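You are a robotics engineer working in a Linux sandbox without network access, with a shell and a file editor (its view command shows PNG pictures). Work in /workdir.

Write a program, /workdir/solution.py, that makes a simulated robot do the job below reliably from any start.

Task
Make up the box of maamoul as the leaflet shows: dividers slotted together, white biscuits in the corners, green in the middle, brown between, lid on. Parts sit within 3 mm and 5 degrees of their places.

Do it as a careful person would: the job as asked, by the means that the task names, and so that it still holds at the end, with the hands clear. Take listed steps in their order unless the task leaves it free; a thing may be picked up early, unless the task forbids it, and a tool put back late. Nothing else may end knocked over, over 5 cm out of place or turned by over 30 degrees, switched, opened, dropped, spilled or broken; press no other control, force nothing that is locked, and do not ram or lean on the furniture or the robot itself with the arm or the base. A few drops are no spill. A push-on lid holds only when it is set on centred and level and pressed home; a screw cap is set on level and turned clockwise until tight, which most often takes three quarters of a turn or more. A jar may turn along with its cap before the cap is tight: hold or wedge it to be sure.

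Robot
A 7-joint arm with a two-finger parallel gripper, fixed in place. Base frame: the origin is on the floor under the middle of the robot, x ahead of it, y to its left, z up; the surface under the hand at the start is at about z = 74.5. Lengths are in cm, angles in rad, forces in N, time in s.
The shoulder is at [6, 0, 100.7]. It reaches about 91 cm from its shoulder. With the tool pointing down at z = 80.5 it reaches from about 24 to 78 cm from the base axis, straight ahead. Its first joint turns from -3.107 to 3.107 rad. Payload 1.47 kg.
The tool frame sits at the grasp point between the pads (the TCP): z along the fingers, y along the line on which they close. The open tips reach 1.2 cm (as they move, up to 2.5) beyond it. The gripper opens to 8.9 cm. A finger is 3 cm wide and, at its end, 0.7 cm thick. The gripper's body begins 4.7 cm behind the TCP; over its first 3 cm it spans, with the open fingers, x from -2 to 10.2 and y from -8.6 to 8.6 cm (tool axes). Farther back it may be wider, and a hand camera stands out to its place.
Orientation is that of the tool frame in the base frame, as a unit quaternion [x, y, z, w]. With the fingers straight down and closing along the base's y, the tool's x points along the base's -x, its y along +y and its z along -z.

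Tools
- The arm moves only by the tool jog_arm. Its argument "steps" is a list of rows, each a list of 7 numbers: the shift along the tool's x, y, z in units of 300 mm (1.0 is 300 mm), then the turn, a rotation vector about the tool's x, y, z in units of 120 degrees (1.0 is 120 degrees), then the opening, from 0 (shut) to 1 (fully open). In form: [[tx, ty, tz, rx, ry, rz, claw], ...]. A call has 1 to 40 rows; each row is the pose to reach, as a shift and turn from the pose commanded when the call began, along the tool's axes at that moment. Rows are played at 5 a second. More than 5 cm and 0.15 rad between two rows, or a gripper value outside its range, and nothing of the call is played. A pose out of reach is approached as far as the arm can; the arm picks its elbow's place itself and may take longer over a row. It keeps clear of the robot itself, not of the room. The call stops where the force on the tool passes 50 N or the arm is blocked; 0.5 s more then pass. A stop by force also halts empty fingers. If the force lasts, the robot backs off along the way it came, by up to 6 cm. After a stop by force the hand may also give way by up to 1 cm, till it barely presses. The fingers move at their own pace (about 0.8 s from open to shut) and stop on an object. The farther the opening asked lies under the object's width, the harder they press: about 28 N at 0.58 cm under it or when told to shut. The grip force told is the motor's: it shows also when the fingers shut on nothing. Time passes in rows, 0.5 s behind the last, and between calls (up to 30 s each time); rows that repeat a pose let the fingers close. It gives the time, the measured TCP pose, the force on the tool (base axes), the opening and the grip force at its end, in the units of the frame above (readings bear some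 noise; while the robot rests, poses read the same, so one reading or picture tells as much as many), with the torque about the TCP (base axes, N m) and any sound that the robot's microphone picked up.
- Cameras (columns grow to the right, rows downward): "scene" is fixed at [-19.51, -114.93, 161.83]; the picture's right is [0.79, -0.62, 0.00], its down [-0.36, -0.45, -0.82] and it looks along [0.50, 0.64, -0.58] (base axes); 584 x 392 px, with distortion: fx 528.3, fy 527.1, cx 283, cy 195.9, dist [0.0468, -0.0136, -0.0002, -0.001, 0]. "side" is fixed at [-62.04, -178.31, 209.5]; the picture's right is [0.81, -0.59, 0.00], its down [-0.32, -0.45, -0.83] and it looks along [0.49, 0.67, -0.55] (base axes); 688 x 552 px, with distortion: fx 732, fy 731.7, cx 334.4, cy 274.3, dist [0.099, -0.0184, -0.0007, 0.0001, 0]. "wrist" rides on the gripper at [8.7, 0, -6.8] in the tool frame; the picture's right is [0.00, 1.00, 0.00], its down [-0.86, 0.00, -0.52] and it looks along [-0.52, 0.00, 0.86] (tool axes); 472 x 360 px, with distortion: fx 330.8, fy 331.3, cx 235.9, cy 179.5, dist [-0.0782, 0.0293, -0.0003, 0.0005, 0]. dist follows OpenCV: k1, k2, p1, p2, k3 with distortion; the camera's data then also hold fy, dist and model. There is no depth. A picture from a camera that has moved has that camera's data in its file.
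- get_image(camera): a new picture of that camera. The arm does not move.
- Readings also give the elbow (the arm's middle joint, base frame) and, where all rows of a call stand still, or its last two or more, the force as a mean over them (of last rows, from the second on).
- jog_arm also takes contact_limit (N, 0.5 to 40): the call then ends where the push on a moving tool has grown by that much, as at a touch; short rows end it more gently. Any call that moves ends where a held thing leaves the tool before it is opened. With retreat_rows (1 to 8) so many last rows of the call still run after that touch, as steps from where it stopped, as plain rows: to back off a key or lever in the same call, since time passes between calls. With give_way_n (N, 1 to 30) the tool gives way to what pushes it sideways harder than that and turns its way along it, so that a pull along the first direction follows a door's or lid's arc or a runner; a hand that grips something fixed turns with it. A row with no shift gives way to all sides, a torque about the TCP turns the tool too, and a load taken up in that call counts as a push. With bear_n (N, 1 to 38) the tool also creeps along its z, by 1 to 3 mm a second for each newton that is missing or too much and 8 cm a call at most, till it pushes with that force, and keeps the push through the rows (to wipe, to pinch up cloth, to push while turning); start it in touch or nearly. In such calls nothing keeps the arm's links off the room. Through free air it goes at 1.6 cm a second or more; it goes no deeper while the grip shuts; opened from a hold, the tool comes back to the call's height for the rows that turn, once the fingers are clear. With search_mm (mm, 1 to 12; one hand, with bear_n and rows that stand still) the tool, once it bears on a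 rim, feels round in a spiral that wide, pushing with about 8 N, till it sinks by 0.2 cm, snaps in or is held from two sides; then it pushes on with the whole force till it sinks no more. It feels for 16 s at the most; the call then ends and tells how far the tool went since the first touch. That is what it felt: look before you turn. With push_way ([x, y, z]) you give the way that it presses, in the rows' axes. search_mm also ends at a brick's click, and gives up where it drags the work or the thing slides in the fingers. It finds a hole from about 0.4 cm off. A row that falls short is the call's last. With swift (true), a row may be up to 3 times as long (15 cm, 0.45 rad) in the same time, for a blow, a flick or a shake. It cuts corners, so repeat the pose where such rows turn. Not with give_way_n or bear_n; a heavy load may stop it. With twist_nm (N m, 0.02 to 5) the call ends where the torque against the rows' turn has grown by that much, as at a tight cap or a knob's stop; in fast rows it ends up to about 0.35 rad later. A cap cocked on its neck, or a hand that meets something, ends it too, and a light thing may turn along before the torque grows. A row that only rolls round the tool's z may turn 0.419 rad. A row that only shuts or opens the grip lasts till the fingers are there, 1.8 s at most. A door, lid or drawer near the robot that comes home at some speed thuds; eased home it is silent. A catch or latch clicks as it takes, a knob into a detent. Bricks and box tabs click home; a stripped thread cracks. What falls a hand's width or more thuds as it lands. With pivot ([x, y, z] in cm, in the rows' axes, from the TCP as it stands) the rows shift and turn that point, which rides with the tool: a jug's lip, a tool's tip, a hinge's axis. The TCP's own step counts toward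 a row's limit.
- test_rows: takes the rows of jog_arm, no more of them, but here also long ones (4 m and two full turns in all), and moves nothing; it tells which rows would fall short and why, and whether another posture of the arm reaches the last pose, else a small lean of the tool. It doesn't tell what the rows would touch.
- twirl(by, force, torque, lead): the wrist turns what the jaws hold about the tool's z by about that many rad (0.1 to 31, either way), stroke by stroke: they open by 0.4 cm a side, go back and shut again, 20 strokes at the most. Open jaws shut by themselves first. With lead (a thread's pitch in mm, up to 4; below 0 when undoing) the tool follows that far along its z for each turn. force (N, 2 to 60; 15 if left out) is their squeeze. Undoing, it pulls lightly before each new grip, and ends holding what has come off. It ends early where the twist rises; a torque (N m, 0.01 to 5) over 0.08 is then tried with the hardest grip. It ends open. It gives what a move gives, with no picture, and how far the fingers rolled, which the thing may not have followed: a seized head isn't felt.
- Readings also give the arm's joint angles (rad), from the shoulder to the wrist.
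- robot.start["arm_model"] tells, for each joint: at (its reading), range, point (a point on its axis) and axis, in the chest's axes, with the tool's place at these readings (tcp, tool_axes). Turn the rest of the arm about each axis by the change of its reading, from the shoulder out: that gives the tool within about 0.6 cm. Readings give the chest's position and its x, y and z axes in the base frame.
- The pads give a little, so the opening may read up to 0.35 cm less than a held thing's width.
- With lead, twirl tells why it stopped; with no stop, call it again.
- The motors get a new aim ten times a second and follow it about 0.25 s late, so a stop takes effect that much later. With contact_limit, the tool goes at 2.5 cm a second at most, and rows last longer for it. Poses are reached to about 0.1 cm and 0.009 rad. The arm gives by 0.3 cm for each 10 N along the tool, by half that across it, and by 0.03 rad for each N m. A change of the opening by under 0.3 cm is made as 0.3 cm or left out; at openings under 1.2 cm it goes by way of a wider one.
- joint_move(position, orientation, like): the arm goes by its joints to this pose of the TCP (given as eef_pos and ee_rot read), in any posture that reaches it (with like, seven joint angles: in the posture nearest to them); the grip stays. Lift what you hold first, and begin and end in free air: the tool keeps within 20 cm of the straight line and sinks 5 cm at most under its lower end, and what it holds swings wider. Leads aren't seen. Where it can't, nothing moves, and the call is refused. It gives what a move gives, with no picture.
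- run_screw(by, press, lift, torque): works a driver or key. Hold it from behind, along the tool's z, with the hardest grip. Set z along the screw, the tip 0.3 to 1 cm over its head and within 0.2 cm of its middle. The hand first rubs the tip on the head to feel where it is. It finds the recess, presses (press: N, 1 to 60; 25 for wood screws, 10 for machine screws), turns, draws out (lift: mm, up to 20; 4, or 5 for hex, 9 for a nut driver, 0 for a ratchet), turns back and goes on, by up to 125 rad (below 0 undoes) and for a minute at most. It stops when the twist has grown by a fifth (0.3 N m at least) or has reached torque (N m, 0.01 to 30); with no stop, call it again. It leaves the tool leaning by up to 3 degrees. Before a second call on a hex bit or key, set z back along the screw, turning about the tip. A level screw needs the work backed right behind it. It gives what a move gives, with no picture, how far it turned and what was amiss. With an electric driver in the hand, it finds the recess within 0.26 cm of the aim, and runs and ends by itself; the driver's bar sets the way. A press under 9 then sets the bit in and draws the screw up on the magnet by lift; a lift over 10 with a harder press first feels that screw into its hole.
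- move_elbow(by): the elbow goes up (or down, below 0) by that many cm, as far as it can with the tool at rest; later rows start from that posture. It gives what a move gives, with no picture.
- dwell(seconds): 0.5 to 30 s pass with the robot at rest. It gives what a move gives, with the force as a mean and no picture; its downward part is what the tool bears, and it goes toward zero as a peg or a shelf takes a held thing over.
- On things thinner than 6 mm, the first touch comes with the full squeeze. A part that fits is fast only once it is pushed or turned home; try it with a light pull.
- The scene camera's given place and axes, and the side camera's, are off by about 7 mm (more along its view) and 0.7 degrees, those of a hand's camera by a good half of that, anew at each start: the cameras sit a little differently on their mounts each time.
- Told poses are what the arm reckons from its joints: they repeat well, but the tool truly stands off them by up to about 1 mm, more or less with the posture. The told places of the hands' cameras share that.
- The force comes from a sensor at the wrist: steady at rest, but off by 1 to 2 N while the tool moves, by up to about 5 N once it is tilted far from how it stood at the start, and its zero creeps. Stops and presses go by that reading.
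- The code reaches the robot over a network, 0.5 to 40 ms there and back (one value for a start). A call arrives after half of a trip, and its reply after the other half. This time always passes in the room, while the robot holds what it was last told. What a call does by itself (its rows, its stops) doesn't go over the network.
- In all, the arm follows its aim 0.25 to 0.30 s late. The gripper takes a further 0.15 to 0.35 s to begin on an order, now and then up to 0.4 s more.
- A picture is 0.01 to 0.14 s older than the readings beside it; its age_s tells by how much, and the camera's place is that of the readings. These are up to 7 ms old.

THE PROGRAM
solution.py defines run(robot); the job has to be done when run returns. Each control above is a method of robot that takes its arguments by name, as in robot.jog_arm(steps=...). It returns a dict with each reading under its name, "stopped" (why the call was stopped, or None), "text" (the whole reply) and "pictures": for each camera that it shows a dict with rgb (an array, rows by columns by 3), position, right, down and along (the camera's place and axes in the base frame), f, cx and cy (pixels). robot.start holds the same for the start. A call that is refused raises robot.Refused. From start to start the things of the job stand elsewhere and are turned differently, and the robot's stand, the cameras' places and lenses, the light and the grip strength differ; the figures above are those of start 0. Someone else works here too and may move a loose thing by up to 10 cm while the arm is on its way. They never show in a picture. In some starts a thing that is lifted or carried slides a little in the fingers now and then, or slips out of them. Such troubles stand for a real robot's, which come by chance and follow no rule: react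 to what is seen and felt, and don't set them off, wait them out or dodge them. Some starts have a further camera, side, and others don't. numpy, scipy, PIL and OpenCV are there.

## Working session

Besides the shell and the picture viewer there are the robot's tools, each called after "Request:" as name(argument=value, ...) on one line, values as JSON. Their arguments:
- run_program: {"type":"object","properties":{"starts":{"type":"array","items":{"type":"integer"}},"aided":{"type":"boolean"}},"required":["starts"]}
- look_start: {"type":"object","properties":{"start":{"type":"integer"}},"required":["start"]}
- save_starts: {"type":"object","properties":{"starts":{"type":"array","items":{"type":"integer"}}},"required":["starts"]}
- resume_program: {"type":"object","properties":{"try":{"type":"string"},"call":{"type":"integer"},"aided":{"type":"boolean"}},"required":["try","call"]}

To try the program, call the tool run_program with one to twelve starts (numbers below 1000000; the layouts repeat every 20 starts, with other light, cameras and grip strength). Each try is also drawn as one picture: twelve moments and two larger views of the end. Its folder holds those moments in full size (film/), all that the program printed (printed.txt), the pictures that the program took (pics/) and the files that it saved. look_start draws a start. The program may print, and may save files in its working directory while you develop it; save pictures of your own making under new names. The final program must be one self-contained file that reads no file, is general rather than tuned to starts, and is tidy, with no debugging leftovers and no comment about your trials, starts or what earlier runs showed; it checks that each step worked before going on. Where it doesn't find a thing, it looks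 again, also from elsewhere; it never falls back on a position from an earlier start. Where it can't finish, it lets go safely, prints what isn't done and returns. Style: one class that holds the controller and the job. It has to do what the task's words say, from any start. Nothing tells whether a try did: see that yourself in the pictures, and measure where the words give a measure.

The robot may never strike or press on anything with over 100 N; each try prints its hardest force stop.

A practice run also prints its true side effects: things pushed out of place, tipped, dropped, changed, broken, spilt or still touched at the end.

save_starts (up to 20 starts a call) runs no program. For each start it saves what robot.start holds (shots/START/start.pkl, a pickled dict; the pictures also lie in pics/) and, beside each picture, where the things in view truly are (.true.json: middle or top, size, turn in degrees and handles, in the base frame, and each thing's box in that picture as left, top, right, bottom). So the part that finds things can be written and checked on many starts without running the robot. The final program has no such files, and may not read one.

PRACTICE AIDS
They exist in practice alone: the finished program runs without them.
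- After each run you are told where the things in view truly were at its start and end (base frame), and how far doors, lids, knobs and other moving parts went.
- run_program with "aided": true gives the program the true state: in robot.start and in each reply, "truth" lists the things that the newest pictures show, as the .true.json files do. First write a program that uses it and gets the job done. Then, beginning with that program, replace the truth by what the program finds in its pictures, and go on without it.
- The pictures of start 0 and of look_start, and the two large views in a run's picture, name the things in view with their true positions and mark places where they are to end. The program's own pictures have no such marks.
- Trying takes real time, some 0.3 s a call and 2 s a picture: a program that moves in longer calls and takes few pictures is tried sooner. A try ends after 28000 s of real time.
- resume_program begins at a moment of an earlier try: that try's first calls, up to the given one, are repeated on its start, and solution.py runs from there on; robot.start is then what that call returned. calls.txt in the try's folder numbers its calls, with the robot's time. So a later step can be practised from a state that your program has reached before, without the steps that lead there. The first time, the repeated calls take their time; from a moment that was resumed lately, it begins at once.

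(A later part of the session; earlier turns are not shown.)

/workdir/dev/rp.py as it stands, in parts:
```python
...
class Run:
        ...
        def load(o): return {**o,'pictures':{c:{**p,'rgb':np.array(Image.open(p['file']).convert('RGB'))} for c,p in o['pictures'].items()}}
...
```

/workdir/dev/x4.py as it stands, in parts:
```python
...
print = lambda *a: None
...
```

```bash
cd /workdir && cat src/vision.py
```

```text
"""Makes up the box of maamoul: long dividers, short dividers, biscuits, lid.

Lengths are in cm, angles in rad, forces in N, and poses are 4 x 4 matrices in
the base frame.  Things are found by matching their known edges to pictures.
"""
from contextlib import suppress
from types import SimpleNamespace

import cv2
import numpy as np
from numpy.linalg import inv, norm
from scipy import fft
from scipy.spatial.transform import Rotation

# The box, about the middle of its rim: half sizes and the grooves' places.
BOX_OUTER, BOX_GROOVED, BOX_INNER = (10.2, 9.3), (9.8, 8.9), (9.4, 8.5)
BOX_HEIGHT, BOX_DEPTH = 4.6, 4.0
GROOVE, GROOVE_WIDTH = (3.2, 2.9), 0.49
DIVIDER_HEIGHT, DIVIDER_THICKNESS, SLOT_WIDTH, CHAMFER = 2.6, 0.4, 0.46, 0.15
TABLE_HEIGHT, TRAY_FLOOR = 74.5, 0.5
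LID_HEIGHT, LID_LIP, KNOB_WIDTH, KNOB_HEIGHT = 1.2, 0.6, 2.4, 2.1
BISCUIT_RADIUS = 1.95
UP = np.array([0.0, 0.0, 1.0])


# ---------------------------------------------------------------- geometry

def step(x=0.0, y=0.0, z=0.0, rx=0.0, ry=0.0, rz=0.0):
    """The pose with this shift and this rotation vector."""
    pose = np.eye(4)
    pose[:3, :3] = cv2.Rodrigues(np.array([rx, ry, rz], float))[0]
    pose[:3, 3] = x, y, z
    return pose


def raised(pose, by):
    return step(z=by) @ pose


def apply(pose, points):
    return np.asarray(points, float) @ pose[:3, :3].T + pose[:3, 3]


def yaw_of(pose):
    return np.arctan2(-pose[0, 1], pose[1, 1])


def turn_of(pose):
    return Rotation.from_matrix(pose[:3, :3]).as_rotvec()


def tilt_of(pose):
    return np.arccos(min(1.0, abs(pose[2, 2])))


def apart(a, b):
    """The level distance between two poses."""
    return norm(a[:2, 3] - b[:2, 3])


def wrap(angle, period=2 * np.pi):
    return (angle + period / 2) % period - period / 2


def unit(vectors):
    return vectors / np.maximum(norm(vectors, axis=-1, keepdims=True), 1e-9)


def hidden(eye, points, blocks):
    """Which points lie behind one of the blocks (pairs of corners)."""
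    if not len(blocks):
        return np.zeros(len(points), bool)
    corners = np.sort(np.array(blocks, float), axis=1) + [[0.02], [-0.02]]
    t = (corners[:, :, None] - points) / (eye - points + 1e-9)
    enter, leave = t.min(1).max(2), t.max(1).min(2)
    return ((leave > np.maximum(enter, 0)) & (enter < 1)).any(0)


# ------------------------------------------------------------------ shapes

def edge_shape(lines, blocks, thin=False, **more):
    """A shape of lines (start, end, samples, sign) and of opaque blocks.

    Sign 1 says that, seen from above, the brighter side is left of the line;
    sign 0 leaves it open.
    """
    points, along, signs = [], [], []
    for start, end, count, sign in lines:
        span = np.subtract(end, start)
        points += [start + span * (i + 0.5) / count for i in range(count)]
        along += [unit(span)] * count
        signs += [sign] * count
    return SimpleNamespace(points=np.array(points), along=np.array(along),
                           signs=np.array(signs), blocks=blocks, round=False, thin=thin, **more)


def polygon(corners, count, sign=0):
    return [(a, b, count, sign) for a, b in zip(corners, corners[1:] + corners[:1])]


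def rectangle(x, y, z, count, sign=0):
    return polygon([(x, y, z), (-x, y, z), (-x, -y, z), (x, -y, z)], count, sign)


def box_shape():
    lines = (rectangle(*BOX_OUTER, 0, 26) + rectangle(*BOX_INNER, 0, 30)
             + rectangle(*BOX_INNER, -BOX_DEPTH, 16))
    blocks = []
    for axis, side in ((0, 1), (0, -1), (1, 1), (1, -1)):
        def at(out, across, z):
            return (side * out, across, z) if axis == 0 else (across, side * out, z)

        inner, back, outer = BOX_INNER[axis], BOX_GROOVED[axis], BOX_OUTER[axis]
        middles, end = (-GROOVE[1 - axis], GROOVE[1 - axis]), BOX_OUTER[1 - axis]
        cheeks = [m + s * GROOVE_WIDTH / 2 for m in middles for s in (-1, 1)]
        lines += [(at(back, m - 0.1, 0), at(back, m + 0.1, 0), 2, 0) for m in middles]
        lines += [(at(inner, c, 0), at(inner, c, -3.4), 8, 0) for c in cheeks]
        lines += [(at(inner + 0.1, c, 0), at(back - 0.1, c, 0), 2, 0) for c in cheeks]
        blocks.append((at(back, -end, 0), at(outer, end, -BOX_HEIGHT)))
        stops = [-end] + cheeks + [end]
        blocks += [(at(inner, a, 0), at(outer, b, -BOX_HEIGHT))
                   for a, b in zip(stops[::2], stops[1::2])]
    return edge_shape(lines, blocks, name="box", stands=BOX_HEIGHT, least=110, enough=0.54)


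def face_shape(end, slot, slots_up):
    """A divider that lies flat, about the middle of its face, with its top edge toward y."""
    h, w = DIVIDER_HEIGHT / 2, SLOT_WIDTH / 2
    corners = [(-end, h, 0), (-end, -h, 0), (end, -h, 0), (end, h, 0)]
    for x in (slot, -slot):
        corners += [(x + w, h, 0), (x + w, 0, 0), (x - w, 0, 0), (x - w, h, 0)]
    sides = polygon(list(np.multiply(corners, 1 if slots_up else -1)), 0)
    return edge_shape([(a, b, round(4 * norm(b - a) ** 0.6), 1) for a, b, _, _ in sides], [],
                      least=70, enough=0.65)


def divider_shape(name, length, slot, slots_up):
    """A divider about the middle of its top edge, with x along it."""
    end, t, h, c = length / 2, DIVIDER_THICKNESS / 2, DIVIDER_HEIGHT, CHAMFER
    mouth = SLOT_WIDTH / 2 + c
    whole = [(c - end, end - c)]
    pieces = [(c - end, -slot - mouth), (mouth - slot, slot - mouth), (slot + mouth, end - c)]
    tops, feet = (pieces, whole) if slots_up else (whole, pieces)
    slot_z = (-0.2, -1.2) if slots_up else (-1.4, -2.4)
    lines = []
    for s in (1, -1):
        lines += [((s * b, s * t, 0), (s * a, s * t, 0), round(4 * (b - a)), 1)
                  for a, b in tops]
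        lines += [((a, s * t, -h), (b, s * t, -h), round(2 * (b - a)), 0) for a, b in feet]
        lines.append(((s * end, -0.1, c - h), (s * end, 0.1, c - h), 3, 0))
        lines += [((s * (b + c), -s * 0.1, -c), (s * (b + c), s * 0.1, -c), 4, 1) for _, b in tops]
        for y in (t, -t):
            lines.append(((s * end, y, -0.3), (s * end, y, 0.3 - h), 5, 0))
            lines += [((s * x, y, slot_z[0]), (s * x, y, slot_z[1]), 2, 0)
                      for x in (slot - SLOT_WIDTH / 2, slot + SLOT_WIDTH / 2)]
    blocks = [((-end, -t, -h / 2), (end, t, -h))] + [((a, -t, 0), (b, t, -h)) for a, b in tops]
    skin = np.array([(x, 0, 0) for a, b in pieces for x in np.linspace(a + 0.2, b - 0.2, 8)])
    return edge_shape(lines, blocks, name=name, thin=True, stands=h, end=end, skin=skin,
                      tint=(0.14, -0.3), least=40, enough=0.72, face=face_shape(end, slot, slots_up))


def lid_shape():
    """The lid's inlay of stars and lines, about the middle of its top."""
    lines = []
    for x, y in ((9.33, 8.38), (8.70, 7.75)):
        lines += rectangle(x + 0.1, y + 0.1, 0, 16, 1) + rectangle(x - 0.1, y - 0.1, 0, 16, -1)
    tips = np.tile([1.48, 0.87], 8) * np.exp(1j * np.pi / 8 * np.arange(16))
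    for i, j in np.ndindex(5, 5):
        star = tips + 3.3 * (i - 2) + 2.95j * (j - 2)
        if (i, j) != (2, 2):
            lines += polygon([(p.real, p.imag, 0) for p in star], 1, 1)
    r = KNOB_WIDTH / 2
    blocks = [((-r, -r, 0), (r, r, KNOB_HEIGHT)),
              ((*BOX_OUTER, 0), (-BOX_OUTER[0], -BOX_OUTER[1], LID_LIP - LID_HEIGHT))]
    return edge_shape(lines, blocks, name="lid", stands=LID_HEIGHT, least=120, enough=0.68)


def biscuit_shape(name, heights, radii, **more):
    """A body of revolution, about the middle of its foot."""
    circle = np.exp(2j * np.pi * np.arange(48) / 48)
    cloud = np.array([(r * c.real, r * c.imag, z) for z, r in zip(heights, radii) for c in circle])
    skin = np.array([(r * c.real, r * c.imag, 1.3) for r in (0.7, 1.4) for c in circle[::4]])
    return SimpleNamespace(name=name, round=True, thin=False, cloud=cloud, skin=skin, stands=0.0,
                           height=heights[-1], blocks=[((-1.9, -1.9, 0), (1.9, 1.9, 2))],
                           least=30, **more)


def with_parts(box, parts):
    """The box's shape with parts (shape, seat) in it: they hide edges, and dividers add some."""
    whole = SimpleNamespace(**vars(box))
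    for shape, seat in parts:
        whole.blocks = whole.blocks + list(apply(seat, shape.blocks))
        if shape.thin:
            top = shape.signs != 0
            whole.points = np.r_[whole.points, apply(seat, shape.points[top])]
            whole.along = np.r_[whole.along, shape.along[top] @ seat[:3, :3].T]
            whole.signs = np.r_[whole.signs, shape.signs[top]]
            whole.thin = True
    return whole


def outline(shape, eye):
    """Edge points, their directions and signs, for an eye in the shape's axes."""
    if not shape.round:
        return shape.points, shape.along, shape.signs
    sight = unit(shape.cloud.mean(0) - eye)
    a = unit(np.cross(sight, [1.0, 0.01, 0.0]))
    angles = 2 * np.pi * np.arange(56)[:, None] / 56
    outward = np.cos(angles) * a + np.sin(angles) * np.cross(sight, a)
    rays = shape.cloud - eye
    rim = (outward @ (rays / (rays @ sight)[:, None]).T).argmax(1)
    return shape.cloud[rim], np.cross(outward, sight), np.zeros(len(rim))


BOX = box_shape()
LONG = divider_shape("long divider", 19.5, GROOVE[0], slots_up=True)
SHORT = divider_shape("short divider", 17.7, GROOVE[1], slots_up=False)
LID = lid_shape()
WHITE = biscuit_shape("white biscuit", (0, 0.4, 1.2, 1.73, 2.12, 2.4, 2.6),
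                      (1.79, 1.93, 1.87, 1.67, 1.37, 0.97, 0.4),
                      tint=(0.04, -0.09), enough=0.45, held_at=0.35)
BROWN = biscuit_shape("brown biscuit", (0, 0.4, 1.2, 1.55, 1.8, 1.93, 2.0),
                      (1.83, 1.98, 1.95, 1.87, 1.72, 1.5, 0.9),
                      tint=(0.44, -0.57), enough=0.7, held_at=0.5)
GREEN = biscuit_shape("green biscuit", (0, 0.4, 1.06, 1.48, 1.8, 2.03, 2.2),
                      (1.8, 1.97, 1.94, 1.85, 1.7, 1.46, 0.95),
                      tint=(-0.14, -0.77), enough=0.6, held_at=0.45)
BISCUITS = WHITE, BROWN, GREEN


# ---------------------------------------------------------------- pictures

def make_view(picture):
    """A picture with its camera; screens lists (pose, blocks) that hide things."""
    u, _, vt = np.linalg.svd(np.array([picture[k] for k in ("right", "down", "along")]).T)
    camera = step(*picture["position"])
    camera[:3, :3] = u @ vt
    return SimpleNamespace(rgb=np.float32(picture["rgb"]), camera=camera, screens=[],
                           focal=np.array([picture["f"], picture.get("fy", picture["f"])]),
                           centre=np.array([picture["cx"], picture["cy"]]),
                           dist=picture.get("dist", np.zeros(5)))


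def screened(view, pose, shape):
    """The picture with one more thing known to hide what lies behind it."""
    return SimpleNamespace(**{**vars(view), "screens": view.screens + [(pose, shape.blocks)]})


def project(view, points, camera=None):
    seen = apply(inv(view.camera if camera is None else camera), points)
    flat = np.clip(seen[..., :2] / np.maximum(seen[..., 2:], 1e-3), -1.2, 1.2)
    x, y = flat[..., 0], flat[..., 1]
    k1, k2, p1, p2, k3 = view.dist
    r2 = x * x + y * y
    bulge = 1 + r2 * (k1 + r2 * (k2 + r2 * k3)) + 2 * (p1 * y + p2 * x)
    return np.stack([x * bulge + p2 * r2, y * bulge + p1 * r2], -1) * view.focal + view.centre


def in_sight(view, points, margin=3):
    pixels = project(view, points)
    size = np.array(view.rgb.shape[1::-1])
    seen = ((pixels > margin) & (pixels < size - 1 - margin)).all(1)
    for pose, blocks in view.screens:
        back = inv(pose)
        seen[seen] = ~hidden(apply(back, view.camera[:3, 3]), apply(back, points[seen]), blocks)
    return seen


def colours(view, pixels):
    grid = np.float32(pixels).reshape(len(pixels), -1, 2)
    found = cv2.remap(view.rgb, grid, None, cv2.INTER_CUBIC, borderMode=cv2.BORDER_REPLICATE)
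    return np.maximum(found, 0).reshape(pixels.shape[:-1] + (3,))


def tint_of(rgb):
    """Red and blue against green, as logarithms: a colour without its brightness."""
    return np.log((rgb[..., ::2] + 1) / (rgb[..., 1:2] + 1))


def has_colour(rgb, shape):
    return norm(tint_of(rgb) - shape.tint, axis=-1) < 0.2 + 0.12 * norm(shape.tint)


def visible_edges(view, shape, pose, margin=3):
    """The shape's edge points in sight, with their pixels, normals and signs."""
    eye = apply(inv(pose), view.camera[:3, 3])
    points, along, signs = outline(shape, eye)
    pixels = project(view, apply(pose, points))
    tangents = project(view, apply(pose, points + 0.1 * along)) - pixels
    keep = in_sight(view, apply(pose, points), margin)
    keep &= norm(np.cross(along, unit(points - eye)), axis=1) > 0.2
    if not shape.round:
        keep &= ~hidden(eye, points, shape.blocks)
    if shape.thin:
        # Over a side that shows only as a sliver, a top edge is too like the foot's.
        side_shows = (unit(eye - points) * np.cross(along, UP)).sum(1) * signs
        keep &= (side_shows <= 0) | (side_shows > 0.15)
    normals = unit(tangents)[:, ::-1] * [1, -1]
    return points[keep], pixels[keep], normals[keep], signs[keep]


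def nearest_edges(view, pixels, normals, signs, reach, by_tint=False):
    """The offset along each normal to the best edge there, and its strength."""
    offsets = np.arange(-reach - 1, reach + 1.1, 0.5)
    sideways = (normals[:, ::-1] * [1, -1])[:, None, None] * np.arange(-1.5, 2)[:, None]
    grid = (pixels[:, None] + normals[:, None] * offsets[:, None])[:, :, None] + sideways
    profile = colours(view, grid).mean(2)
    if by_tint:
        profile = np.dstack([150 * tint_of(profile), 0.3 * profile.mean(2)])
    change = profile[:, 2:] - profile[:, :-2]
    strength = norm(change, axis=2) * (change.sum(2) * signs[:, None] >= 0)
    before, here, after = strength[:, :-2], strength[:, 1:-1], strength[:, 2:]
    offsets = offsets[2:-2]
    peaks = here * (here > before) * (here >= after)
    best = np.arange(len(pixels)), (peaks * np.exp(-0.5 * (offsets / reach) ** 2)).argmax(1)
    bend = np.minimum(before[best] - 2 * here[best] + after[best], -1e-6)
    return offsets[best[1]] + np.clip(0.25 * (before[best] - after[best]) / bend, -1, 1), peaks[best]


def fit(views, shape, pose, play, reaches=(6, 4, 2, 2), mount_play=(0,) * 6):
    """Lays a shape's edges on those of the pictures.

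    Play says how far the pose may be off along and about its own axes, and
    mount_play the same for the camera.  Gives the pose and the camera's correction.
    """
    play = np.r_[play, mount_play]
    free = np.flatnonzero(play)
    change = np.zeros(12)
    for reach in reaches:
        matches = []
        for view in views:
            shifted = SimpleNamespace(**{**vars(view), "camera": view.camera @ step(*change[6:])})
            points, pixels, normals, signs = visible_edges(shifted, shape, pose @ step(*change[:6]))
            if len(points):
                offsets, strength = nearest_edges(view, pixels, normals, signs, reach, shape.round)
                matches.append((view, points, pixels + normals * offsets[:, None], normals,
                                np.clip((strength - 2) / 12, 0, 1)))
        if not matches:
            break

        def errors(trial):
            thing, mount = pose @ step(*trial[:6]), step(*trial[6:])
            return np.concatenate([((project(v, apply(thing, p), v.camera @ mount) - e) * n).sum(1)
                                   for v, p, e, n, _ in matches])

        trust = np.concatenate([match[4] for match in matches])
        error = errors(change)
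        slope = np.array([errors(change + 1e-5 * e) - error for e in np.eye(12)[free]]).T / 1e-5
        stiffness, move = 1 / play[free] ** 2, np.zeros(len(free))
        for scale in reach * np.array([1, 0.6, 0.4, 0.3, 0.2, 0.2]):
            scale = max(scale, 1.2) if shape.round else scale
            weighted = slope.T * trust / (1 + ((error + slope @ move) / scale) ** 2)
            move = -np.linalg.solve(weighted @ slope + np.diag(stiffness),
                                    weighted @ error + stiffness * change[free])
        change[free] += move
    return pose @ step(*change[:6]), step(*change[6:])


def agreement(view, shape, pose):
    """How well a picture's edges follow the shape's: about 0 by chance, 1 at best."""
    _, pixels, normals, signs = visible_edges(view, shape, pose)
    if not len(pixels):
        return 0.0
    span = 0.8
    if shape.round:
        # A biscuit's rim is crimped, so it is judged in a blurred picture.
        span = 0.25 * view.focal[0] / max(5, norm(pose[:3, 3] - view.camera[:3, 3]))
        view = SimpleNamespace(rgb=cv2.GaussianBlur(view.rgb, (0, 0), 0.6 * span))
    ways = span * np.stack([normals, normals[:, ::-1] * [1, -1]])
    sides = colours(view, pixels + np.stack([ways, -ways]))
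    if shape.round:
        sides = 126 * np.concatenate([tint_of(sides), np.log(sides.mean(3, keepdims=True) + 1) / 4], 3)
    across, along = sides[0] - sides[1]
    a, b = (across ** 2).sum(1), (along ** 2).sum(1)
    match = (a - b) / (a + b + 40)
    match = np.where(across.sum(1) * signs < 0, -abs(match), match)
    return match.sum() / max(len(match), shape.least)


def skin_match(view, shape, pose):
    """The share of the shape's surface in sight that has the shape's colour."""
    points = apply(pose, shape.skin)
    seen = in_sight(view, points)
    return (has_colour(colours(view, project(view, points)), shape) & seen).sum() / max(seen.sum(), 6)


def is_fluted(view, pose):
    """Whether the sixteen ridges of a white biscuit show, which a patch of glare lacks."""
    circle = np.exp(2j * np.pi * np.arange(64) / 64)
    rings = apply(pose, [[(r * c.real, r * c.imag, z) for c in circle]
                         for r, z in ((1.37, 2.1), (1.55, 1.85), (1.7, 1.6))])
    light = np.log(colours(view, project(view, rings)).mean((0, 2)) + 1)
    ripple = np.clip(2 * light - np.roll(light, 2) - np.roll(light, -2), -0.15, 0.15)
    power = abs(fft.rfft(ripple * in_sight(view, rings[1]))) ** 2
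    return power[13:19].sum() > 0.3 * (power.sum() + 4)


def shows(view, shape, pose):
    """Whether the picture bears out that the shape has this pose."""
    return (agreement(view, shape, pose) > shape.enough
            and (not hasattr(shape, "skin") or skin_match(view, shape, pose) > 0.75)
            and (shape is not WHITE or is_fluted(view, pose)))


def from_above(view, centre, span, cell):
    """The picture laid on a level square: colours, what is in sight, and the points."""
    ticks = (np.arange(fft.next_fast_len(round(span / cell))) * cell) - span / 2
    points = centre + np.stack([*np.meshgrid(ticks, ticks, indexing="ij"),
                                np.zeros((len(ticks),) * 2)], -1)
    seen = in_sight(view, points.reshape(-1, 3)).reshape(points.shape[:2])
    return colours(view, project(view, points)), seen, points


def guesses(view, shape, centre, span, count, cell=0.2):
    """The likeliest level poses of a shape within a square, at its centre's height."""
    if shape.round:
        facing = np.exp(2j * np.pi * np.arange(64) / 64)
        spots, signs, yaws, lift = BISCUIT_RADIUS * facing, 0, [0.0], 0.9
    else:
        top = abs(shape.points[:, 2]) < 0.2
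        spots, facing = shape.points[top] @ [1, 1j, 0], shape.along[top] @ [1j, -1, 0]
        signs, yaws, lift = shape.signs[top], np.radians(np.arange(0, 180, 10 * cell)), 0.0
    rgb, seen, points = from_above(view, centre + lift * UP, span, cell)
    dx, dy = np.gradient(cv2.GaussianBlur(np.log(rgb + 20), (0, 0), 0.8), axis=(0, 1))
    slopes = (dx + 1j * dy) * seen[..., None]
    if np.any(signs):
        power, field = 1, slopes.sum(2) / (abs(slopes.sum(2)) + 0.2)
    else:
        power, field, signs = 2, (slopes ** 2).sum(2) / ((abs(slopes) ** 2).sum(2) + 0.003), 1
    spectrum = fft.fft2(np.complex64(field))
    best, best_yaw = np.full(seen.shape, -np.inf), np.zeros(seen.shape)
    for yaw in yaws:
        turned = np.round(spots * np.exp(1j * yaw) / cell)
        stencil = np.zeros(seen.shape, np.complex64)
        np.add.at(stencil, (turned.real.astype(int), turned.imag.astype(int)),
                  signs * (facing * np.exp(1j * yaw)) ** power)
        score = fft.ifft2(spectrum * fft.fft2(stencil).conj()).real
        best_yaw[score > best] = yaw
        best = np.maximum(best, score)
    peaks = np.flatnonzero(best >= cv2.dilate(best, np.ones((5, 5))))
    peaks = peaks[np.argsort(-best.flat[peaks])[:count]]
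    return [step(*points.reshape(-1, 3)[i] - lift * UP, rz=best_yaw.flat[i]) for i in peaks]


def is_whole(view, shape, pose):
    """Whether a divider ends where it should, which tells long from short."""
    points = apply(pose, [(s * (shape.end + d), 0, -0.05) for d in (-0.5, 0.5) for s in (1, -1)])
    light = colours(view, project(view, points))[:, 0]
    return in_sight(view, points).all() and (light[:2] > 1.12 * light[2:]).all()


def sightings(view, shape, centre, span):
    """The poses, best first, at which the picture shows such things standing level."""
    count, play, reaches = ((20, (1, 1, 0.2, 0, 0, 0), (6, 4, 2, 2)) if shape.round else
                            (6, (1, 1, 0.2, 0, 0, 0.1), (6, 4, 2, 2)) if hasattr(shape, "end") else
                            (6, (1, 1, 1, 0, 0, 0.1), (12, 8, 6, 4, 2, 2)))
    poses = [fit([view], shape, guess, play, reaches)[0]
             for guess in guesses(view, shape, centre, span, count)]
    found = []
    for pose in sorted(poses, key=lambda p: -agreement(view, shape, p)):
        if (shows(view, shape, pose) and (not hasattr(shape, "end") or is_whole(view, shape, pose))
                and all(apart(pose, other) > 3 for other in found)):
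            found.append(pose)
    return found


def lying(views, face, centre):
    """The pose of the face of a divider that the pictures show lying about flat, or None."""
    def merit(pose):
        return np.mean([agreement(view, face, pose) for view in views])

    rough = [fit([view], face, guess @ step(rz=turn), (1, 1, 1, 0, 0.05, 0.1), (10, 6, 4))[0]
             for view in views for height in (1, 2.5, 4)
             for guess in guesses(view, face, centre + height * UP, 50, 3) for turn in (0, np.pi)]
    pose = max((fit(views, face, p, (1, 1, 1, 0.2, 0.2, 0.1), (12, 8, 6, 4, 2, 2))[0] for p in rough),
               key=merit)
    return pose if merit(pose) > face.enough else None
```

```bash
cd /workdir && cat dev/x5.py dev/drop.py dev/tail.py dev/chk.py dev/ev.py dev/t.sh dev/ed.py; ls runs
```

```text
import random
DROP = SimpleNamespace(kinds=(), rows=(3, 10), armed=False, done=set())
_take_hold, _jog = MaamoulPacker.take_hold, MaamoulPacker.jog
def take_hold(self, shape, pose):
    _take_hold(self, shape, pose)
    key = len(self.packed), getattr(self, "skipped", 0)
    DROP.armed = any(shape is k for k in DROP.kinds) and key not in DROP.done
    DROP.done.add(key)
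def jog(self, poses, openings=None, **options):
    if DROP.armed and self.held and len(poses) > 7 and not options:
        DROP.armed = False
        r = min(random.randint(*DROP.rows), len(poses) - 2)
        poses = poses[:r + 3]
        wide = self.opening + 0.4 if self.held.shape.round else self.state["opening"] + 1.0
        _jog(self, poses, [self.opening] * (r - 1) + [wide] * (len(poses) - r + 1))
        trace("DROPPED", self.held.shape.name, "row", r, "from", brief(self.held.source))
        self.held = None
        self.robot.dwell(seconds=2)
        raise RuntimeError("left the tool")
    return _jog(self, poses, openings, **options)
MaamoulPacker.take_hold, MaamoulPacker.jog = take_hold, jog
DROP.kinds = (LONG, SHORT); DROP.rows = (4, 9)
_pack = MaamoulPacker.pack
def pack(self, shape, seat, **k):
    if shape.round: raise LookupError("end of test")
    return _pack(self, shape, seat, **k)
MaamoulPacker.pack = pack
print = lambda t: trace("PRINT", t[:60]) if "Traceback" not in t else __import__("builtins").print(t)

import random
DROP = SimpleNamespace(kinds=(), rows=(3, 10), armed=False, done=set())
_take_hold, _jog = MaamoulPacker.take_hold, MaamoulPacker.jog
def take_hold(self, shape, pose):
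    _take_hold(self, shape, pose)
    key = len(self.packed), getattr(self, "skipped", 0)
    DROP.armed = any(shape is k for k in DROP.kinds) and key not in DROP.done
    DROP.done.add(key)
def jog(self, poses, openings=None, **options):
    if DROP.armed and self.held and len(poses) > 7 and not options:
        DROP.armed = False
        r = min(random.randint(*DROP.rows), len(poses) - 2)
        poses = poses[:r + 3]
        wide = self.opening + 0.4 if self.held.shape.round else self.state["opening"] + 1.0
        _jog(self, poses, [self.opening] * (r - 1) + [wide] * (len(poses) - r + 1))
        trace("DROPPED", self.held.shape.name, "row", r, "from", brief(self.held.source))
        self.held = None
        self.robot.dwell(seconds=2)
        raise RuntimeError("left the tool")
    return _jog(self, poses, openings, **options)
MaamoulPacker.take_hold, MaamoulPacker.jog = take_hold, jog


import pickle, time, traceback
np.set_printoptions(suppress=True, linewidth=220, precision=3, legacy="1.25")
LOG, TRACE = [], []
def brief(p): return '(%.2f %.2f %.2f y%.1f t%.1f)' % (*p[:3, 3], np.degrees(yaw_of(p)), np.degrees(tilt_of(p)))
def full(p): return '(%.2f %.2f %.2f | %.2f %.2f %.2f)' % (*p[:3, 3], *np.degrees(turn_of(p)))
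def trace(*a): TRACE.append('%d ' % len(LOG) + ' '.join(str(x) for x in a))
class Recorder:
    def __init__(s, robot): s.r = robot; s.start = robot.start; s.Refused = robot.Refused
    def __getattr__(s, name):
        def call(**kw):
            out = getattr(s.r, name)(**kw); LOG.append((name, kw, out)); return out
        return call
def run(robot):
    try: MaamoulPacker(Recorder(robot)).run()
    except Exception: print(traceback.format_exc()[-900:]); TRACE.append(traceback.format_exc())
    open('trace.txt', 'w').write('\n'.join(TRACE) + '\n')
    slim = lambda o: {**o, 'pictures': {c: {k: v for k, v in p.items() if k != 'rgb'} for c, p in (o.get('pictures') or {}).items()}}
    pickle.dump((slim(robot.start), [(n, k, slim(o)) for n, k, o in LOG]), open('log.pkl', 'wb'))
"""stdin lines: start boxx boxy yaw  then x y of: 4 dividers, 4 white, 4 brown, green, lid"""
import sys,numpy as np
P=[[2.9j,-2.9j,3.2,-3.2]]*4+[[a*6.4+b*5.8j for a in(1,-1) for b in(1,-1)]]*4+[[6.4,-6.4,5.8j,-5.8j]]*4+[[0],[0]]
for l in sys.stdin:
    v=list(map(float,l.split())); z=(np.array(v[4::2])+1j*np.array(v[5::2])-v[1]-1j*v[2])*np.exp(-1j*np.radians(v[3]))
    e=[min(abs(p-np.array(q))) for p,q in zip(z,P)]; assert len(e)==14
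    cells={q[int(np.argmin(abs(p-np.array(q))))] for p,q in zip(z[:13],P)}
    print(int(v[0]),'distinct places',len(cells),'worst mm: dividers %.1f biscuits %.1f lid %.1f'%(10*max(e[:4]),10*max(e[4:13]),10*e[13]))
"""ev.py RUN... : one line per try: troubles, nudges, forces, true end offsets (aided)"""
import sys,glob,pickle,re,numpy as np
for r in sys.argv[1:]:
  for d in sorted(glob.glob('/workdir/runs/%03d_*'%int(r))):
    s,log=pickle.load(open(d+'/log.pkl','rb')); t=open(d+'/trace.txt').read()
    sq=[float(x) for x in re.findall(r'squeeze \S+ \S+ (\S+)',t)]+[0]; hf=[float(x) for x in re.findall(r'held \w+ biscuit.* (\S+)\n',t)] or [0]
    line=f"{d[14:]} nudges {t.count('NUDGE')} rim {t.count('ON THE RIM')} search {t.count('SEARCHING')} elbow {t.count('elbow')} boxmoved {t.count('BOX MOVED')} squeeze n{len(sq)} max {max(sq)} held {min(hf)}..{max(hf)} troubles@{re.findall(r'(\d+) TROUBLE',t)}"
    worst=[]
    for m in re.finditer(r'(\d+) seated \w+ biscuit \((\S+) (\S+)',t):
        T=log[int(m[1])-1][2].get('truth') or []; b=[x for x in T if x['name']=='inlaid box']
        if b:
            a=np.radians(b[0]['yaw']); R=np.array([[np.cos(a),np.sin(a)],[-np.sin(a),np.cos(a)]])
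            for x in T:
                p=R@np.subtract(x['centre'],b[0]['centre'])[:2] if x['name'].endswith('maamoul') else [99,99]
                if max(np.abs(p))<9: c=np.round(p/[6.4,5.8]); worst.append((tuple(c+0.),np.linalg.norm(p-c*[6.4,5.8])))
    print(line, 'true', ' '.join('%.2f'%v for v in dict(worst).values()).replace('0.','.'))
#!/bin/bash
# t.sh RUN.START [from] [to] [egrep pattern]
d=$(printf '/workdir/runs/%03d_start%d' ${1%.*} ${1#*.})
awk -v a=${2:-0} -v b=${3:-9999} '$1>=a && $1<=b' $d/trace.txt | grep -E "${4:-.}" | grep -v squeeze | sed 's/ biscuit//g; s/ divider//g; s/ y-\?0.0 t0.0//g; s/ t0.0//g; s/ | -\?0.00 -\?0.00 -\?0.00//' | cut -c1-170
import re
class F:
    def __init__(s,p): s.p=p; s.t=open(p).read()
    def r(s,a,b):
        assert s.t.count(a)==1,(s.t.count(a),a); s.t=s.t.replace(a,b); return s
    def d(s,name,new):
        """replace a whole def (method or function)"""
        m=re.search(r'^( *)(@staticmethod\n *)?def %s\(.*?(?=\n\n+\1[^ \n]|\n\n\n|\Z)'%name,s.t,re.S|re.M); assert m,name
        s.t=s.t[:m.start()]+new.strip('\n')+s.t[m.end():]; return s
    def w(s): open(s.p,'w').write(s.t)
002_start0
003_start0
004_start0
006_start0
007_start0
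008_start0
009_start0
010_start0
010_start1
011_start0
011_start1
012_start7
013_start1
013_start10
014_start1
014_start10
015_start2
015_start3
015_start4
015_start5
016_start2
017_start11
017_start12
017_start13
017_start6
017_start8
017_start9
018_start14
018_start15
018_start16
018_start17
018_start18
018_start19
018_start20
018_start21
018_start22
018_start27
018_start30
018_start6
019_start100
019_start101
019_start102
019_start103
019_start104
019_start105
019_start106
019_start107
019_start108
019_start109
020_start1
020_start12
020_start3
020_start5
021_start12
021_start3
```

```bash
cd /workdir && cp keep/solution_019.py solution.py && bash dev/t.sh 21.3 0 9999 'DROPPED|FALLEN|PINCHED|RESTING|ROLL|STOOD|TROUBLE|PRINT' | head -60
```

```text
28 DROPPED long row 6 from (49.53 25.35 77.68 y0.1)
29 TROUBLE left the tool (50.93 14.51 84.02 y42.7 t12.6) [0.1, 0.0, -0.2]
29 PRINT Trouble with a long: left the tool
38 FALLEN (49.93 20.66 75.70 | 0.20 51.44 -172.42) (0.00 0.00 1.65 | -0.00 0.00 180.00) [0.84, 0.9, 0.6]
39 TROUBLE the fingers met something by the fallen (50.03 16.41 82.22 y-0.1 t32.3) [0.5, 1.3, 2.4]
39 PRINT Trouble with a long: the fingers met something by th
47 FALLEN (49.94 20.71 75.60 | -0.23 50.66 -172.67) (-0.00 0.00 1.65 | -0.00 0.00 180.00) [0.8, 0.89, 0.79]
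48 TROUBLE the fingers met something by the fallen (50.04 16.57 82.24 y-0.1 t31.9) [0.6, 1.4, 2.0]
48 PRINT Trouble with a long: the fingers met something by th
56 FALLEN (49.93 20.73 75.65 | -0.23 50.63 -172.67) (0.00 0.00 1.65 | -0.00 -0.00 180.00) [0.8, 0.89, 0.76]
57 TROUBLE the fingers met something by the fallen (49.97 16.60 82.26 y-0.5 t31.7) [0.9, 1.2, 2.3]
57 PRINT Trouble with a long: the fingers met something by th
66 FALLEN (49.94 20.73 75.62 | -0.21 50.69 -172.66) (0.00 -0.00 1.65 | 0.00 0.00 180.00) [0.79, 0.88, 0.76]
67 TROUBLE the fingers met something by the fallen (50.01 16.51 82.21 y-0.1 t32.2) [0.1, 1.2, 2.4]
67 PRINT Trouble with a long: the fingers met something by th
75 FALLEN (49.95 20.71 75.69 | 0.21 -50.38 172.78) (-0.00 0.00 1.65 | -0.00 0.00 180.00) [0.78, 0.85, 0.72]
76 TROUBLE the fingers met something by the fallen (50.00 16.59 82.31 y-0.1 t31.9) [0.2, 1.5, 2.5]
76 PRINT Trouble with a long: the fingers met something by th
84 FALLEN (49.98 20.74 75.74 | 0.86 -53.53 171.28) (0.00 0.00 1.65 | -0.00 -0.00 180.00) [0.77, 0.81, 0.56]
85 TROUBLE the fingers met something by the fallen (50.04 16.36 82.11 y-0.4 t33.6) [0.9, 1.3, 2.6]
85 PRINT Trouble with a long: the fingers met something by th
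85 PRINT Stopped: a long could not be put in its place. Not i
```

```bash
cd /workdir && bash dev/t.sh 21.12 0 9999 'DROPPED|FALLEN|PINCHED|RESTING|ROLL|STOOD|TROUBLE|PRINT' | head -60
```

```text
29 DROPPED long row 9 from (36.77 37.84 77.71 y45.8)
30 TROUBLE left the tool (49.33 31.56 84.02 y-17.9 t12.3) [0.0, 0.7, 0.0]
30 PRINT Trouble with a long: left the tool
38 FALLEN (45.26 30.43 78.20 | -22.56 16.19 -166.32) (-1.00 -0.00 1.65 | 0.00 0.00 180.00) [0.95, 0.89, 0.96]
40 PINCHED (-0.01 0.00 -0.04 | -0.19 -0.12 -0.03) 2.6 [0.1, -0.1, 0.2]
43 RESTING (-0.01 0.04 0.07 | -0.04 -0.11 0.14) 2.6 [0.4, 0.3, 0.5]
44 ROLL 0.1 2.6 [0.4, 1.3, 5.3] [-0.09, 0.12, -0.12]  [20.0, 11.71, 124.21]
45 ROLL 0.2 2.6 [-3.3, -0.6, 13.1] [-0.16, 0.2, 0.07]  [20.1, 10.61, 124.7]
46 ROLL 0.3 2.53 [-1.3, 1.2, 11.8] [0.1, 0.15, 0.12]  [20.61, 9.4, 124.8]
47 ROLL 0.4 2.44 [-0.8, 3.3, 12.1] [0.2, 0.0, 0.11]  [21.1, 8.29, 125.02]
48 ROLL 0.5 0.37 [-0.7, 0.7, 6.2] [-0.05, 0.01, 0.03]  [21.88, 7.3, 124.79]
50 STOOD (0.00 -0.10 -1.37 | -0.38 -0.12 0.03) 0.37 [0.9, 0.4, 2.8]
81 DROPPED long row 9 from (33.28 41.06 77.59 y45.8)
82 TROUBLE left the tool (45.31 29.72 84.14 y-18.0 t12.4) [-0.1, 0.8, -0.4]
82 PRINT Trouble with a long: left the tool
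90 FALLEN (39.11 34.07 78.52 | -23.98 18.51 171.35) (2.00 0.00 1.65 | -0.00 0.00 180.00) [0.92, 0.93, 0.97]
92 PINCHED (0.04 -0.06 0.01 | -0.44 -0.06 -0.03) 2.6 [-0.1, 0.6, -0.1]
95 RESTING (0.02 0.01 0.11 | -0.36 -0.06 -0.04) 2.6 [-0.1, 0.2, 0.6]
96 ROLL 0.1 2.6 [-1.2, -0.4, 5.1] [-0.15, 0.09, 0.08]  [20.89, 7.89, 125.2]
97 ROLL 0.2 2.55 [-1.6, 0.1, 8.5] [-0.07, 0.17, 0.14]  [20.9, 6.8, 125.5]
98 ROLL 0.3 2.53 [-1.0, 0.4, 10.6] [0.15, 0.14, 0.06]  [21.2, 5.5, 125.7]
99 ROLL 0.4 2.44 [-2.1, 0.3, 14.7] [0.24, 0.08, 0.19]  [21.8, 4.11, 125.61]
100 ROLL 0.5 0.37 [0.0, -2.7, 12.1] [-0.03, -0.07, 0.06]  [22.8, 2.41, 125.21]
102 STOOD (-0.07 0.02 -1.01 | -0.36 0.17 -0.04) 0.37 [0.0, 0.3, 0.3]
132 DROPPED short row 9 from (64.66 13.33 77.71 y31.1)
133 TROUBLE left the tool (53.82 25.83 83.89 y43.5 t12.5) [0.2, 0.3, -0.1]
133 PRINT Trouble with a short: left the tool
141 FALLEN (53.78 24.60 79.64 | 5.59 2.23 43.03) (0.00 0.00 1.65) [0.92, 0.92, 0.9]
143 PINCHED (0.00 0.02 0.02 | -0.05 0.39 -0.08) 2.6 [0.0, 0.3, 0.4]
146 RESTING (-0.01 0.04 0.19 | 0.04 0.10 0.06) 2.6 [-0.1, 0.2, 0.6]
147 ROLL 0.1 2.6 [-1.8, -0.6, 8.1] [-0.1, 0.14, -0.01]  [23.31, 7.11, 123.8]
148 ROLL 0.2 2.6 [-1.9, -0.8, 12.5] [-0.23, 0.11, -0.07]  [22.3, 7.42, 124.5]
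149 ROLL 0.3 2.53 [1.5, -0.1, 10.6] [-0.29, -0.19, -0.14]  [21.4, 8.01, 124.9]
150 ROLL 0.4 2.48 [1.0, -0.6, 12.6] [-0.23, 0.02, -0.06]  [20.58, 8.82, 125.08]
151 ROLL 0.5 2.48 [-4.4, -1.6, 20.7] [-0.43, 0.18, -0.02]  [19.5, 10.11, 125.18]
152 ROLL 0.6 2.48 [-12.2, -3.3, 31.8] [-0.5, 0.39, -0.18]  [18.22, 12.2, 124.9]
153 ROLL 0.7 0.37 [-8.9, -0.1, 16.7] [0.38, -0.2, 0.25] stopped in row 1: the force on the tool passed its [16.89, 15.31, 123.79]
155 STOOD (-0.03 0.04 -1.06 | -0.04 -0.15 0.22) 0.37 [0.1, 0.7, 0.2]
188 DROPPED short row 6 from (67.05 9.38 77.72 y31.1)
189 TROUBLE left the tool (58.04 21.64 84.15 y38.4 t12.6) [0.1, 0.5, 0.1]
189 PRINT Trouble with a short: left the tool
197 FALLEN (58.95 18.80 75.01 | -0.37 1.05 -138.98) (0.00 0.00 1.65 | -0.00 -0.00 180.00) [0.94, 0.94, 0.95]
198 TROUBLE the fingers met something by the fallen (59.13 18.59 81.52 y41.3 t2.0) [-0.4, 0.4, 0.7]
198 PRINT Trouble with a short: the fingers met something by t
206 FALLEN (58.94 18.81 74.97 | -0.63 1.09 -138.95) (2.00 0.00 1.65 | -0.00 -0.00 180.00) [0.92, 0.95, 0.95]
207 TROUBLE the fingers met something by the fallen (57.54 17.28 81.53 y41.3 t1.8) [-0.1, 0.8, 0.4]
207 PRINT Trouble with a short: the fingers met something by t
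215 FALLEN (58.95 18.80 74.98 | -0.47 0.86 -138.99) (-2.00 -0.00 1.65 | 0.00 0.00 180.00) [0.93, 0.95, 0.95]
216 TROUBLE the fingers met something by the fallen (60.56 19.94 81.54 y41.1 t1.8) [0.1, 0.8, 0.5]
216 PRINT Trouble with a short: the fingers met something by t
224 FALLEN (58.93 18.81 74.98 | -0.40 0.86 -138.99) (-4.00 -0.00 1.65 | 0.00 0.00 180.00) [0.94, 0.95, 0.95]
225 TROUBLE the fingers met something by the fallen (62.05 21.25 81.54 y41.2 t1.4) [-0.1, 0.3, 0.8]
225 PRINT Trouble with a short: the fingers met something by t
233 FALLEN (58.94 18.80 75.00 | -0.48 1.32 -139.01) (2.00 0.00 1.65 | 0.00 0.00 180.00) [0.93, 0.94, 0.97]
234 TROUBLE the fingers met something by the fallen (57.51 17.26 81.53 y41.4 t1.7) [-0.3, 0.5, 0.8]
234 PRINT Trouble with a short: the fingers met something by t
242 FALLEN (58.94 18.79 74.98 | -0.53 0.87 -138.98) (-4.00 0.00 1.65 | 0.00 0.00 180.00) [0.94, 0.94, 0.94]
243 TROUBLE the fingers met something by the fallen (62.09 21.24 81.51 y41.3 t1.9) [-0.2, 0.5, 0.3]
243 PRINT Trouble with a short: the fingers met something by t
243 PRINT Stopped: a short could not be put in its place. Not 
```

```bash
cd /workdir && tail -n +24 dev/x4.py; cat dev/rp.py; cat dev/tr.py; python3 - <<'E'
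import json,glob
t=json.load(open(sorted(glob.glob('shots/3/pics/*scene*.true.json'))[0]))
for x in (t if isinstance(t,list) else t.get('things',t)): print({k:v for k,v in x.items() if k!='box'})
E
```

```text
def experiment(self):
    self.survey()
    DROP.kinds = (LONG, SHORT)
    top = DIVIDER_HEIGHT - BOX_DEPTH
    parts = [(LONG, step(y=s * GROOVE[1], z=top)) for s in (1, -1)] + [(SHORT, step(x=s * GROOVE[0], z=top, rz=np.pi / 2)) for s in (1, -1)]
    for self.skipped, (shape, seat) in enumerate(parts):
        try: self.take_divider(shape, seat); self.slot_in(seat)
        except (RuntimeError, LookupError) as e: trace("E", e)
        self.rise(10); self.opening = FULL_OPENING
        mid = 0.7 * self.homes[shape.name] + 0.3 * self.homes[BOX.name]
        for turn in (0, 1.2): self.look_from(viewpoint(facing(mid, turn), 32, 0.3))
        T = LOG[-1][2]["truth"]
        trace("STATE", [(t["name"][:5], np.round(apply(inv(self.box), t["centre"]), 1).tolist(), round(wrap(t["yaw"] - np.degrees(yaw_of(self.box)), 180)), t["tilt"], t["foot_top_z"]) for t in T if t["name"] == shape.name])
MaamoulPacker.run = experiment
"""replay helpers: R=Run('008_start0'); R.view(call) gives the view of that call"""
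import sys,pickle,glob,re,time,os
exec(open('/workdir/src/vision.py').read()+open('/workdir/src/job.py').read()+open('/workdir/dev/tail.py').read())
from PIL import Image
def draw(view,items=(),sc=2,text=''):
    im=cv2.resize(np.uint8(255*np.clip(view.rgb[:,:,::-1]/255.,0,1)**.7),None,fx=sc,fy=sc,interpolation=cv2.INTER_CUBIC)
    for shape,pose in items:
        for u in visible_edges(view,shape,pose)[1]: cv2.circle(im,tuple(np.round((u+.5)*sc-.5).astype(int).tolist()),1,(255,255,0),-1)
    cv2.putText(im,str(text),(5,18),0,0.55,(0,255,255),1)
    return im
def sheet(ims,cols,out='/workdir/v/s.png'):
    ims=[cv2.resize(i,ims[0].shape[1::-1]) for i in ims]
    while len(ims)%cols: ims.append(ims[0]*0)
    cv2.imwrite(out,np.vstack([np.hstack(ims[i:i+cols]) for i in range(0,len(ims),cols)]))
class Run:
    def __init__(s,name):
        s.dir='/workdir/runs/%03d_start%d'%tuple(map(int,str(name).split('.'))); s.start,s.log=pickle.load(open(s.dir+'/log.pkl','rb'))
        for c,p in s.start['pictures'].items(): p['file']=f'{s.dir}/pics/000_{c}.png'
        files=sorted([f for f in glob.glob(s.dir+'/pics/*.png') if not os.path.basename(f).startswith('000')],key=lambda f:int(os.path.basename(f).split('_')[0]))
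        s.pics=[i+1 for i,(n,k,o) in enumerate(s.log) if o['pictures']]
        assert len(files)==len(s.pics),(len(files),len(s.pics))
        for f,i in zip(files,s.pics): list(s.log[i-1][2]['pictures'].values())[0]['file']=f
        s.trace=open(s.dir+'/trace.txt').read(); s.mount=np.eye(4)
        p=s.start['pictures']['wrist']; v=make_view({**p,'rgb':np.array(Image.open(p['file']).convert('RGB'))}); s.balance=colour_balance(v,v.camera@inv(EYE),s.start['opening'])
        m=re.search(r'calibrated \((.*?) y(.*?) t.*?\[(.*?)\] \[(.*?)\]',s.trace)
        if m:
            f=lambda t:np.array(t.split(),float); s.mount=step(*f(m[3]),*np.radians(f(m[4]))); s.box=step(*f(m[1]),rz=np.radians(float(m[2])))
    def state(s,call): return next(o for n,k,o in s.log[:call][::-1] if 'eef_pos' in o)
    def view(s,call,mount=None):
        (c,p),=s.log[call-1][2]['pictures'].items(); v=make_view({**p,'rgb':np.array(Image.open(p['file']).convert('RGB'))}); v.truth=s.log[call-1][2].get('truth')
        if c=='wrist':
            v.rgb*=s.balance; v.hand=v.camera@inv(EYE); v.camera=v.camera@(s.mount if mount is None else mount); v.screens=[(v.hand,finger_blocks(s.state(call)['opening']))]
        return v
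    def robot(s):
        def load(o): return {**o,'pictures':{c:{**p,'rgb':np.array(Image.open(p['file']).convert('RGB'))} for c,p in o['pictures'].items()}}
        it=iter(s.log)
        class Fake:
            start=load(s.start); Refused=KeyError
            def __getattr__(_,name):
                def call(**kw):
                    n,k,o=next(it,(None,)*3)
                    if n!=name: raise EOFError(f'{name} vs {n}')
                    return load(o)
                return call
        return Fake()
if __name__=='__main__':
    R=Run(sys.argv[1]); a,b=int(sys.argv[2]),int(sys.argv[3]); idx=[i for i in R.pics if a<=i<=b]
    sc=float(sys.argv[4]) if len(sys.argv)>4 else 1
    sheet([draw(R.view(i),(),sc,i) for i in idx],min(len(idx),int(4.2/sc)))
"""tr.py RUN.START a b : calls with the truth of things that changed"""
import sys,pickle,numpy as np
s,log=pickle.load(open('/workdir/runs/%03d_start%d/log.pkl'%tuple(map(int,sys.argv[1].split('.'))),'rb'))
a,b=int(sys.argv[2]),int(sys.argv[3]); seen=set()
for i,(n,k,o) in enumerate(log):
    now={(x['name'][:7],tuple(x['centre']),x['yaw'],x['tilt']) for x in o.get('truth') or [] if 'leaflet' not in x['name'] and 'door' not in x['name']}
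    if a<=i+1<=b: print(i+1,n[:5],o.get('eef_pos',''),o.get('opening',''),o.get('finger_force',''),o.get('force',''),(o['stopped'] or '')[:50],o.get('sound',''),*sorted(now-seen))
    seen|=now
{'name': 'inlaid box', 'centre': [47.4, 6.6, 76.8], 'size': [20.4, 18.6, 4.6], 'yaw': -109.0, 'tilt': 0, 'foot_top_z': [74.5, 79.1]}
{'name': 'long divider', 'centre': [49.5, 30.2, 76.3], 'size': [19.5, 0.4, 2.6], 'yaw': 0.0, 'tilt': 0, 'foot_top_z': [75.0, 77.6]}
{'name': 'short divider', 'centre': [45.9, -12.9, 76.3], 'size': [17.7, 0.4, 2.6], 'yaw': 5.0, 'tilt': 0, 'foot_top_z': [75.0, 77.6]}
{'name': 'long divider', 'centre': [49.5, 25.4, 76.3], 'size': [19.5, 0.4, 2.6], 'yaw': 0.0, 'tilt': 0, 'foot_top_z': [75.0, 77.6]}
{'name': 'short divider', 'centre': [46.3, -17.5, 76.3], 'size': [17.7, 0.4, 2.6], 'yaw': 5.0, 'tilt': 0, 'foot_top_z': [75.0, 77.6]}
{'name': 'walnut maamoul', 'centre': [42.0, 48.4, 76.3], 'size': [4.0, 4.0, 2.6], 'yaw': -90.0, 'tilt': 0, 'foot_top_z': [75.0, 77.6]}
{'name': 'walnut maamoul', 'centre': [42.0, 42.4, 76.3], 'size': [4.0, 4.0, 2.6], 'yaw': -53.0, 'tilt': 0, 'foot_top_z': [75.0, 77.6]}
{'name': 'walnut maamoul', 'centre': [49.5, 48.4, 76.3], 'size': [4.0, 4.0, 2.6], 'yaw': -16.0, 'tilt': 0, 'foot_top_z': [75.0, 77.6]}
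{'name': 'walnut maamoul', 'centre': [57.0, 48.4, 76.3], 'size': [4.0, 4.0, 2.6], 'yaw': 21.0, 'tilt': 0, 'foot_top_z': [75.0, 77.6]}
{'name': 'date maamoul', 'centre': [42.0, 36.4, 76.0], 'size': [4.0, 4.0, 2.0], 'yaw': -90.0, 'tilt': 0, 'foot_top_z': [75.0, 77.0]}
{'name': 'date maamoul', 'centre': [49.5, 42.4, 76.0], 'size': [4.0, 4.0, 2.0], 'yaw': -53.0, 'tilt': 0, 'foot_top_z': [75.0, 77.0]}
{'name': 'date maamoul', 'centre': [49.5, 36.4, 76.0], 'size': [4.0, 4.0, 2.0], 'yaw': -16.0, 'tilt': 0, 'foot_top_z': [75.0, 77.0]}
{'name': 'date maamoul', 'centre': [57.0, 42.4, 76.0], 'size': [4.0, 4.0, 2.0], 'yaw': 21.0, 'tilt': 0, 'foot_top_z': [75.0, 77.0]}
{'name': 'pistachio maamoul', 'centre': [57.0, 36.4, 76.1], 'size': [4.0, 4.0, 2.2], 'yaw': -90.0, 'tilt': 0, 'foot_top_z': [75.0, 77.2]}
{'name': 'inlaid box lid', 'centre': [47.4, -30.0, 76.6], 'size': [20.4, 18.6, 3.3], 'yaw': 5.0, 'tilt': 0, 'foot_top_z': [75.0, 78.3]}
{'name': 'divider tray', 'centre': [47.0, -25.0, 75.1], 'size': [31.0, 29.0, 1.3], 'yaw': -85.0, 'tilt': 0, 'foot_top_z': [74.5, 75.8]}
```

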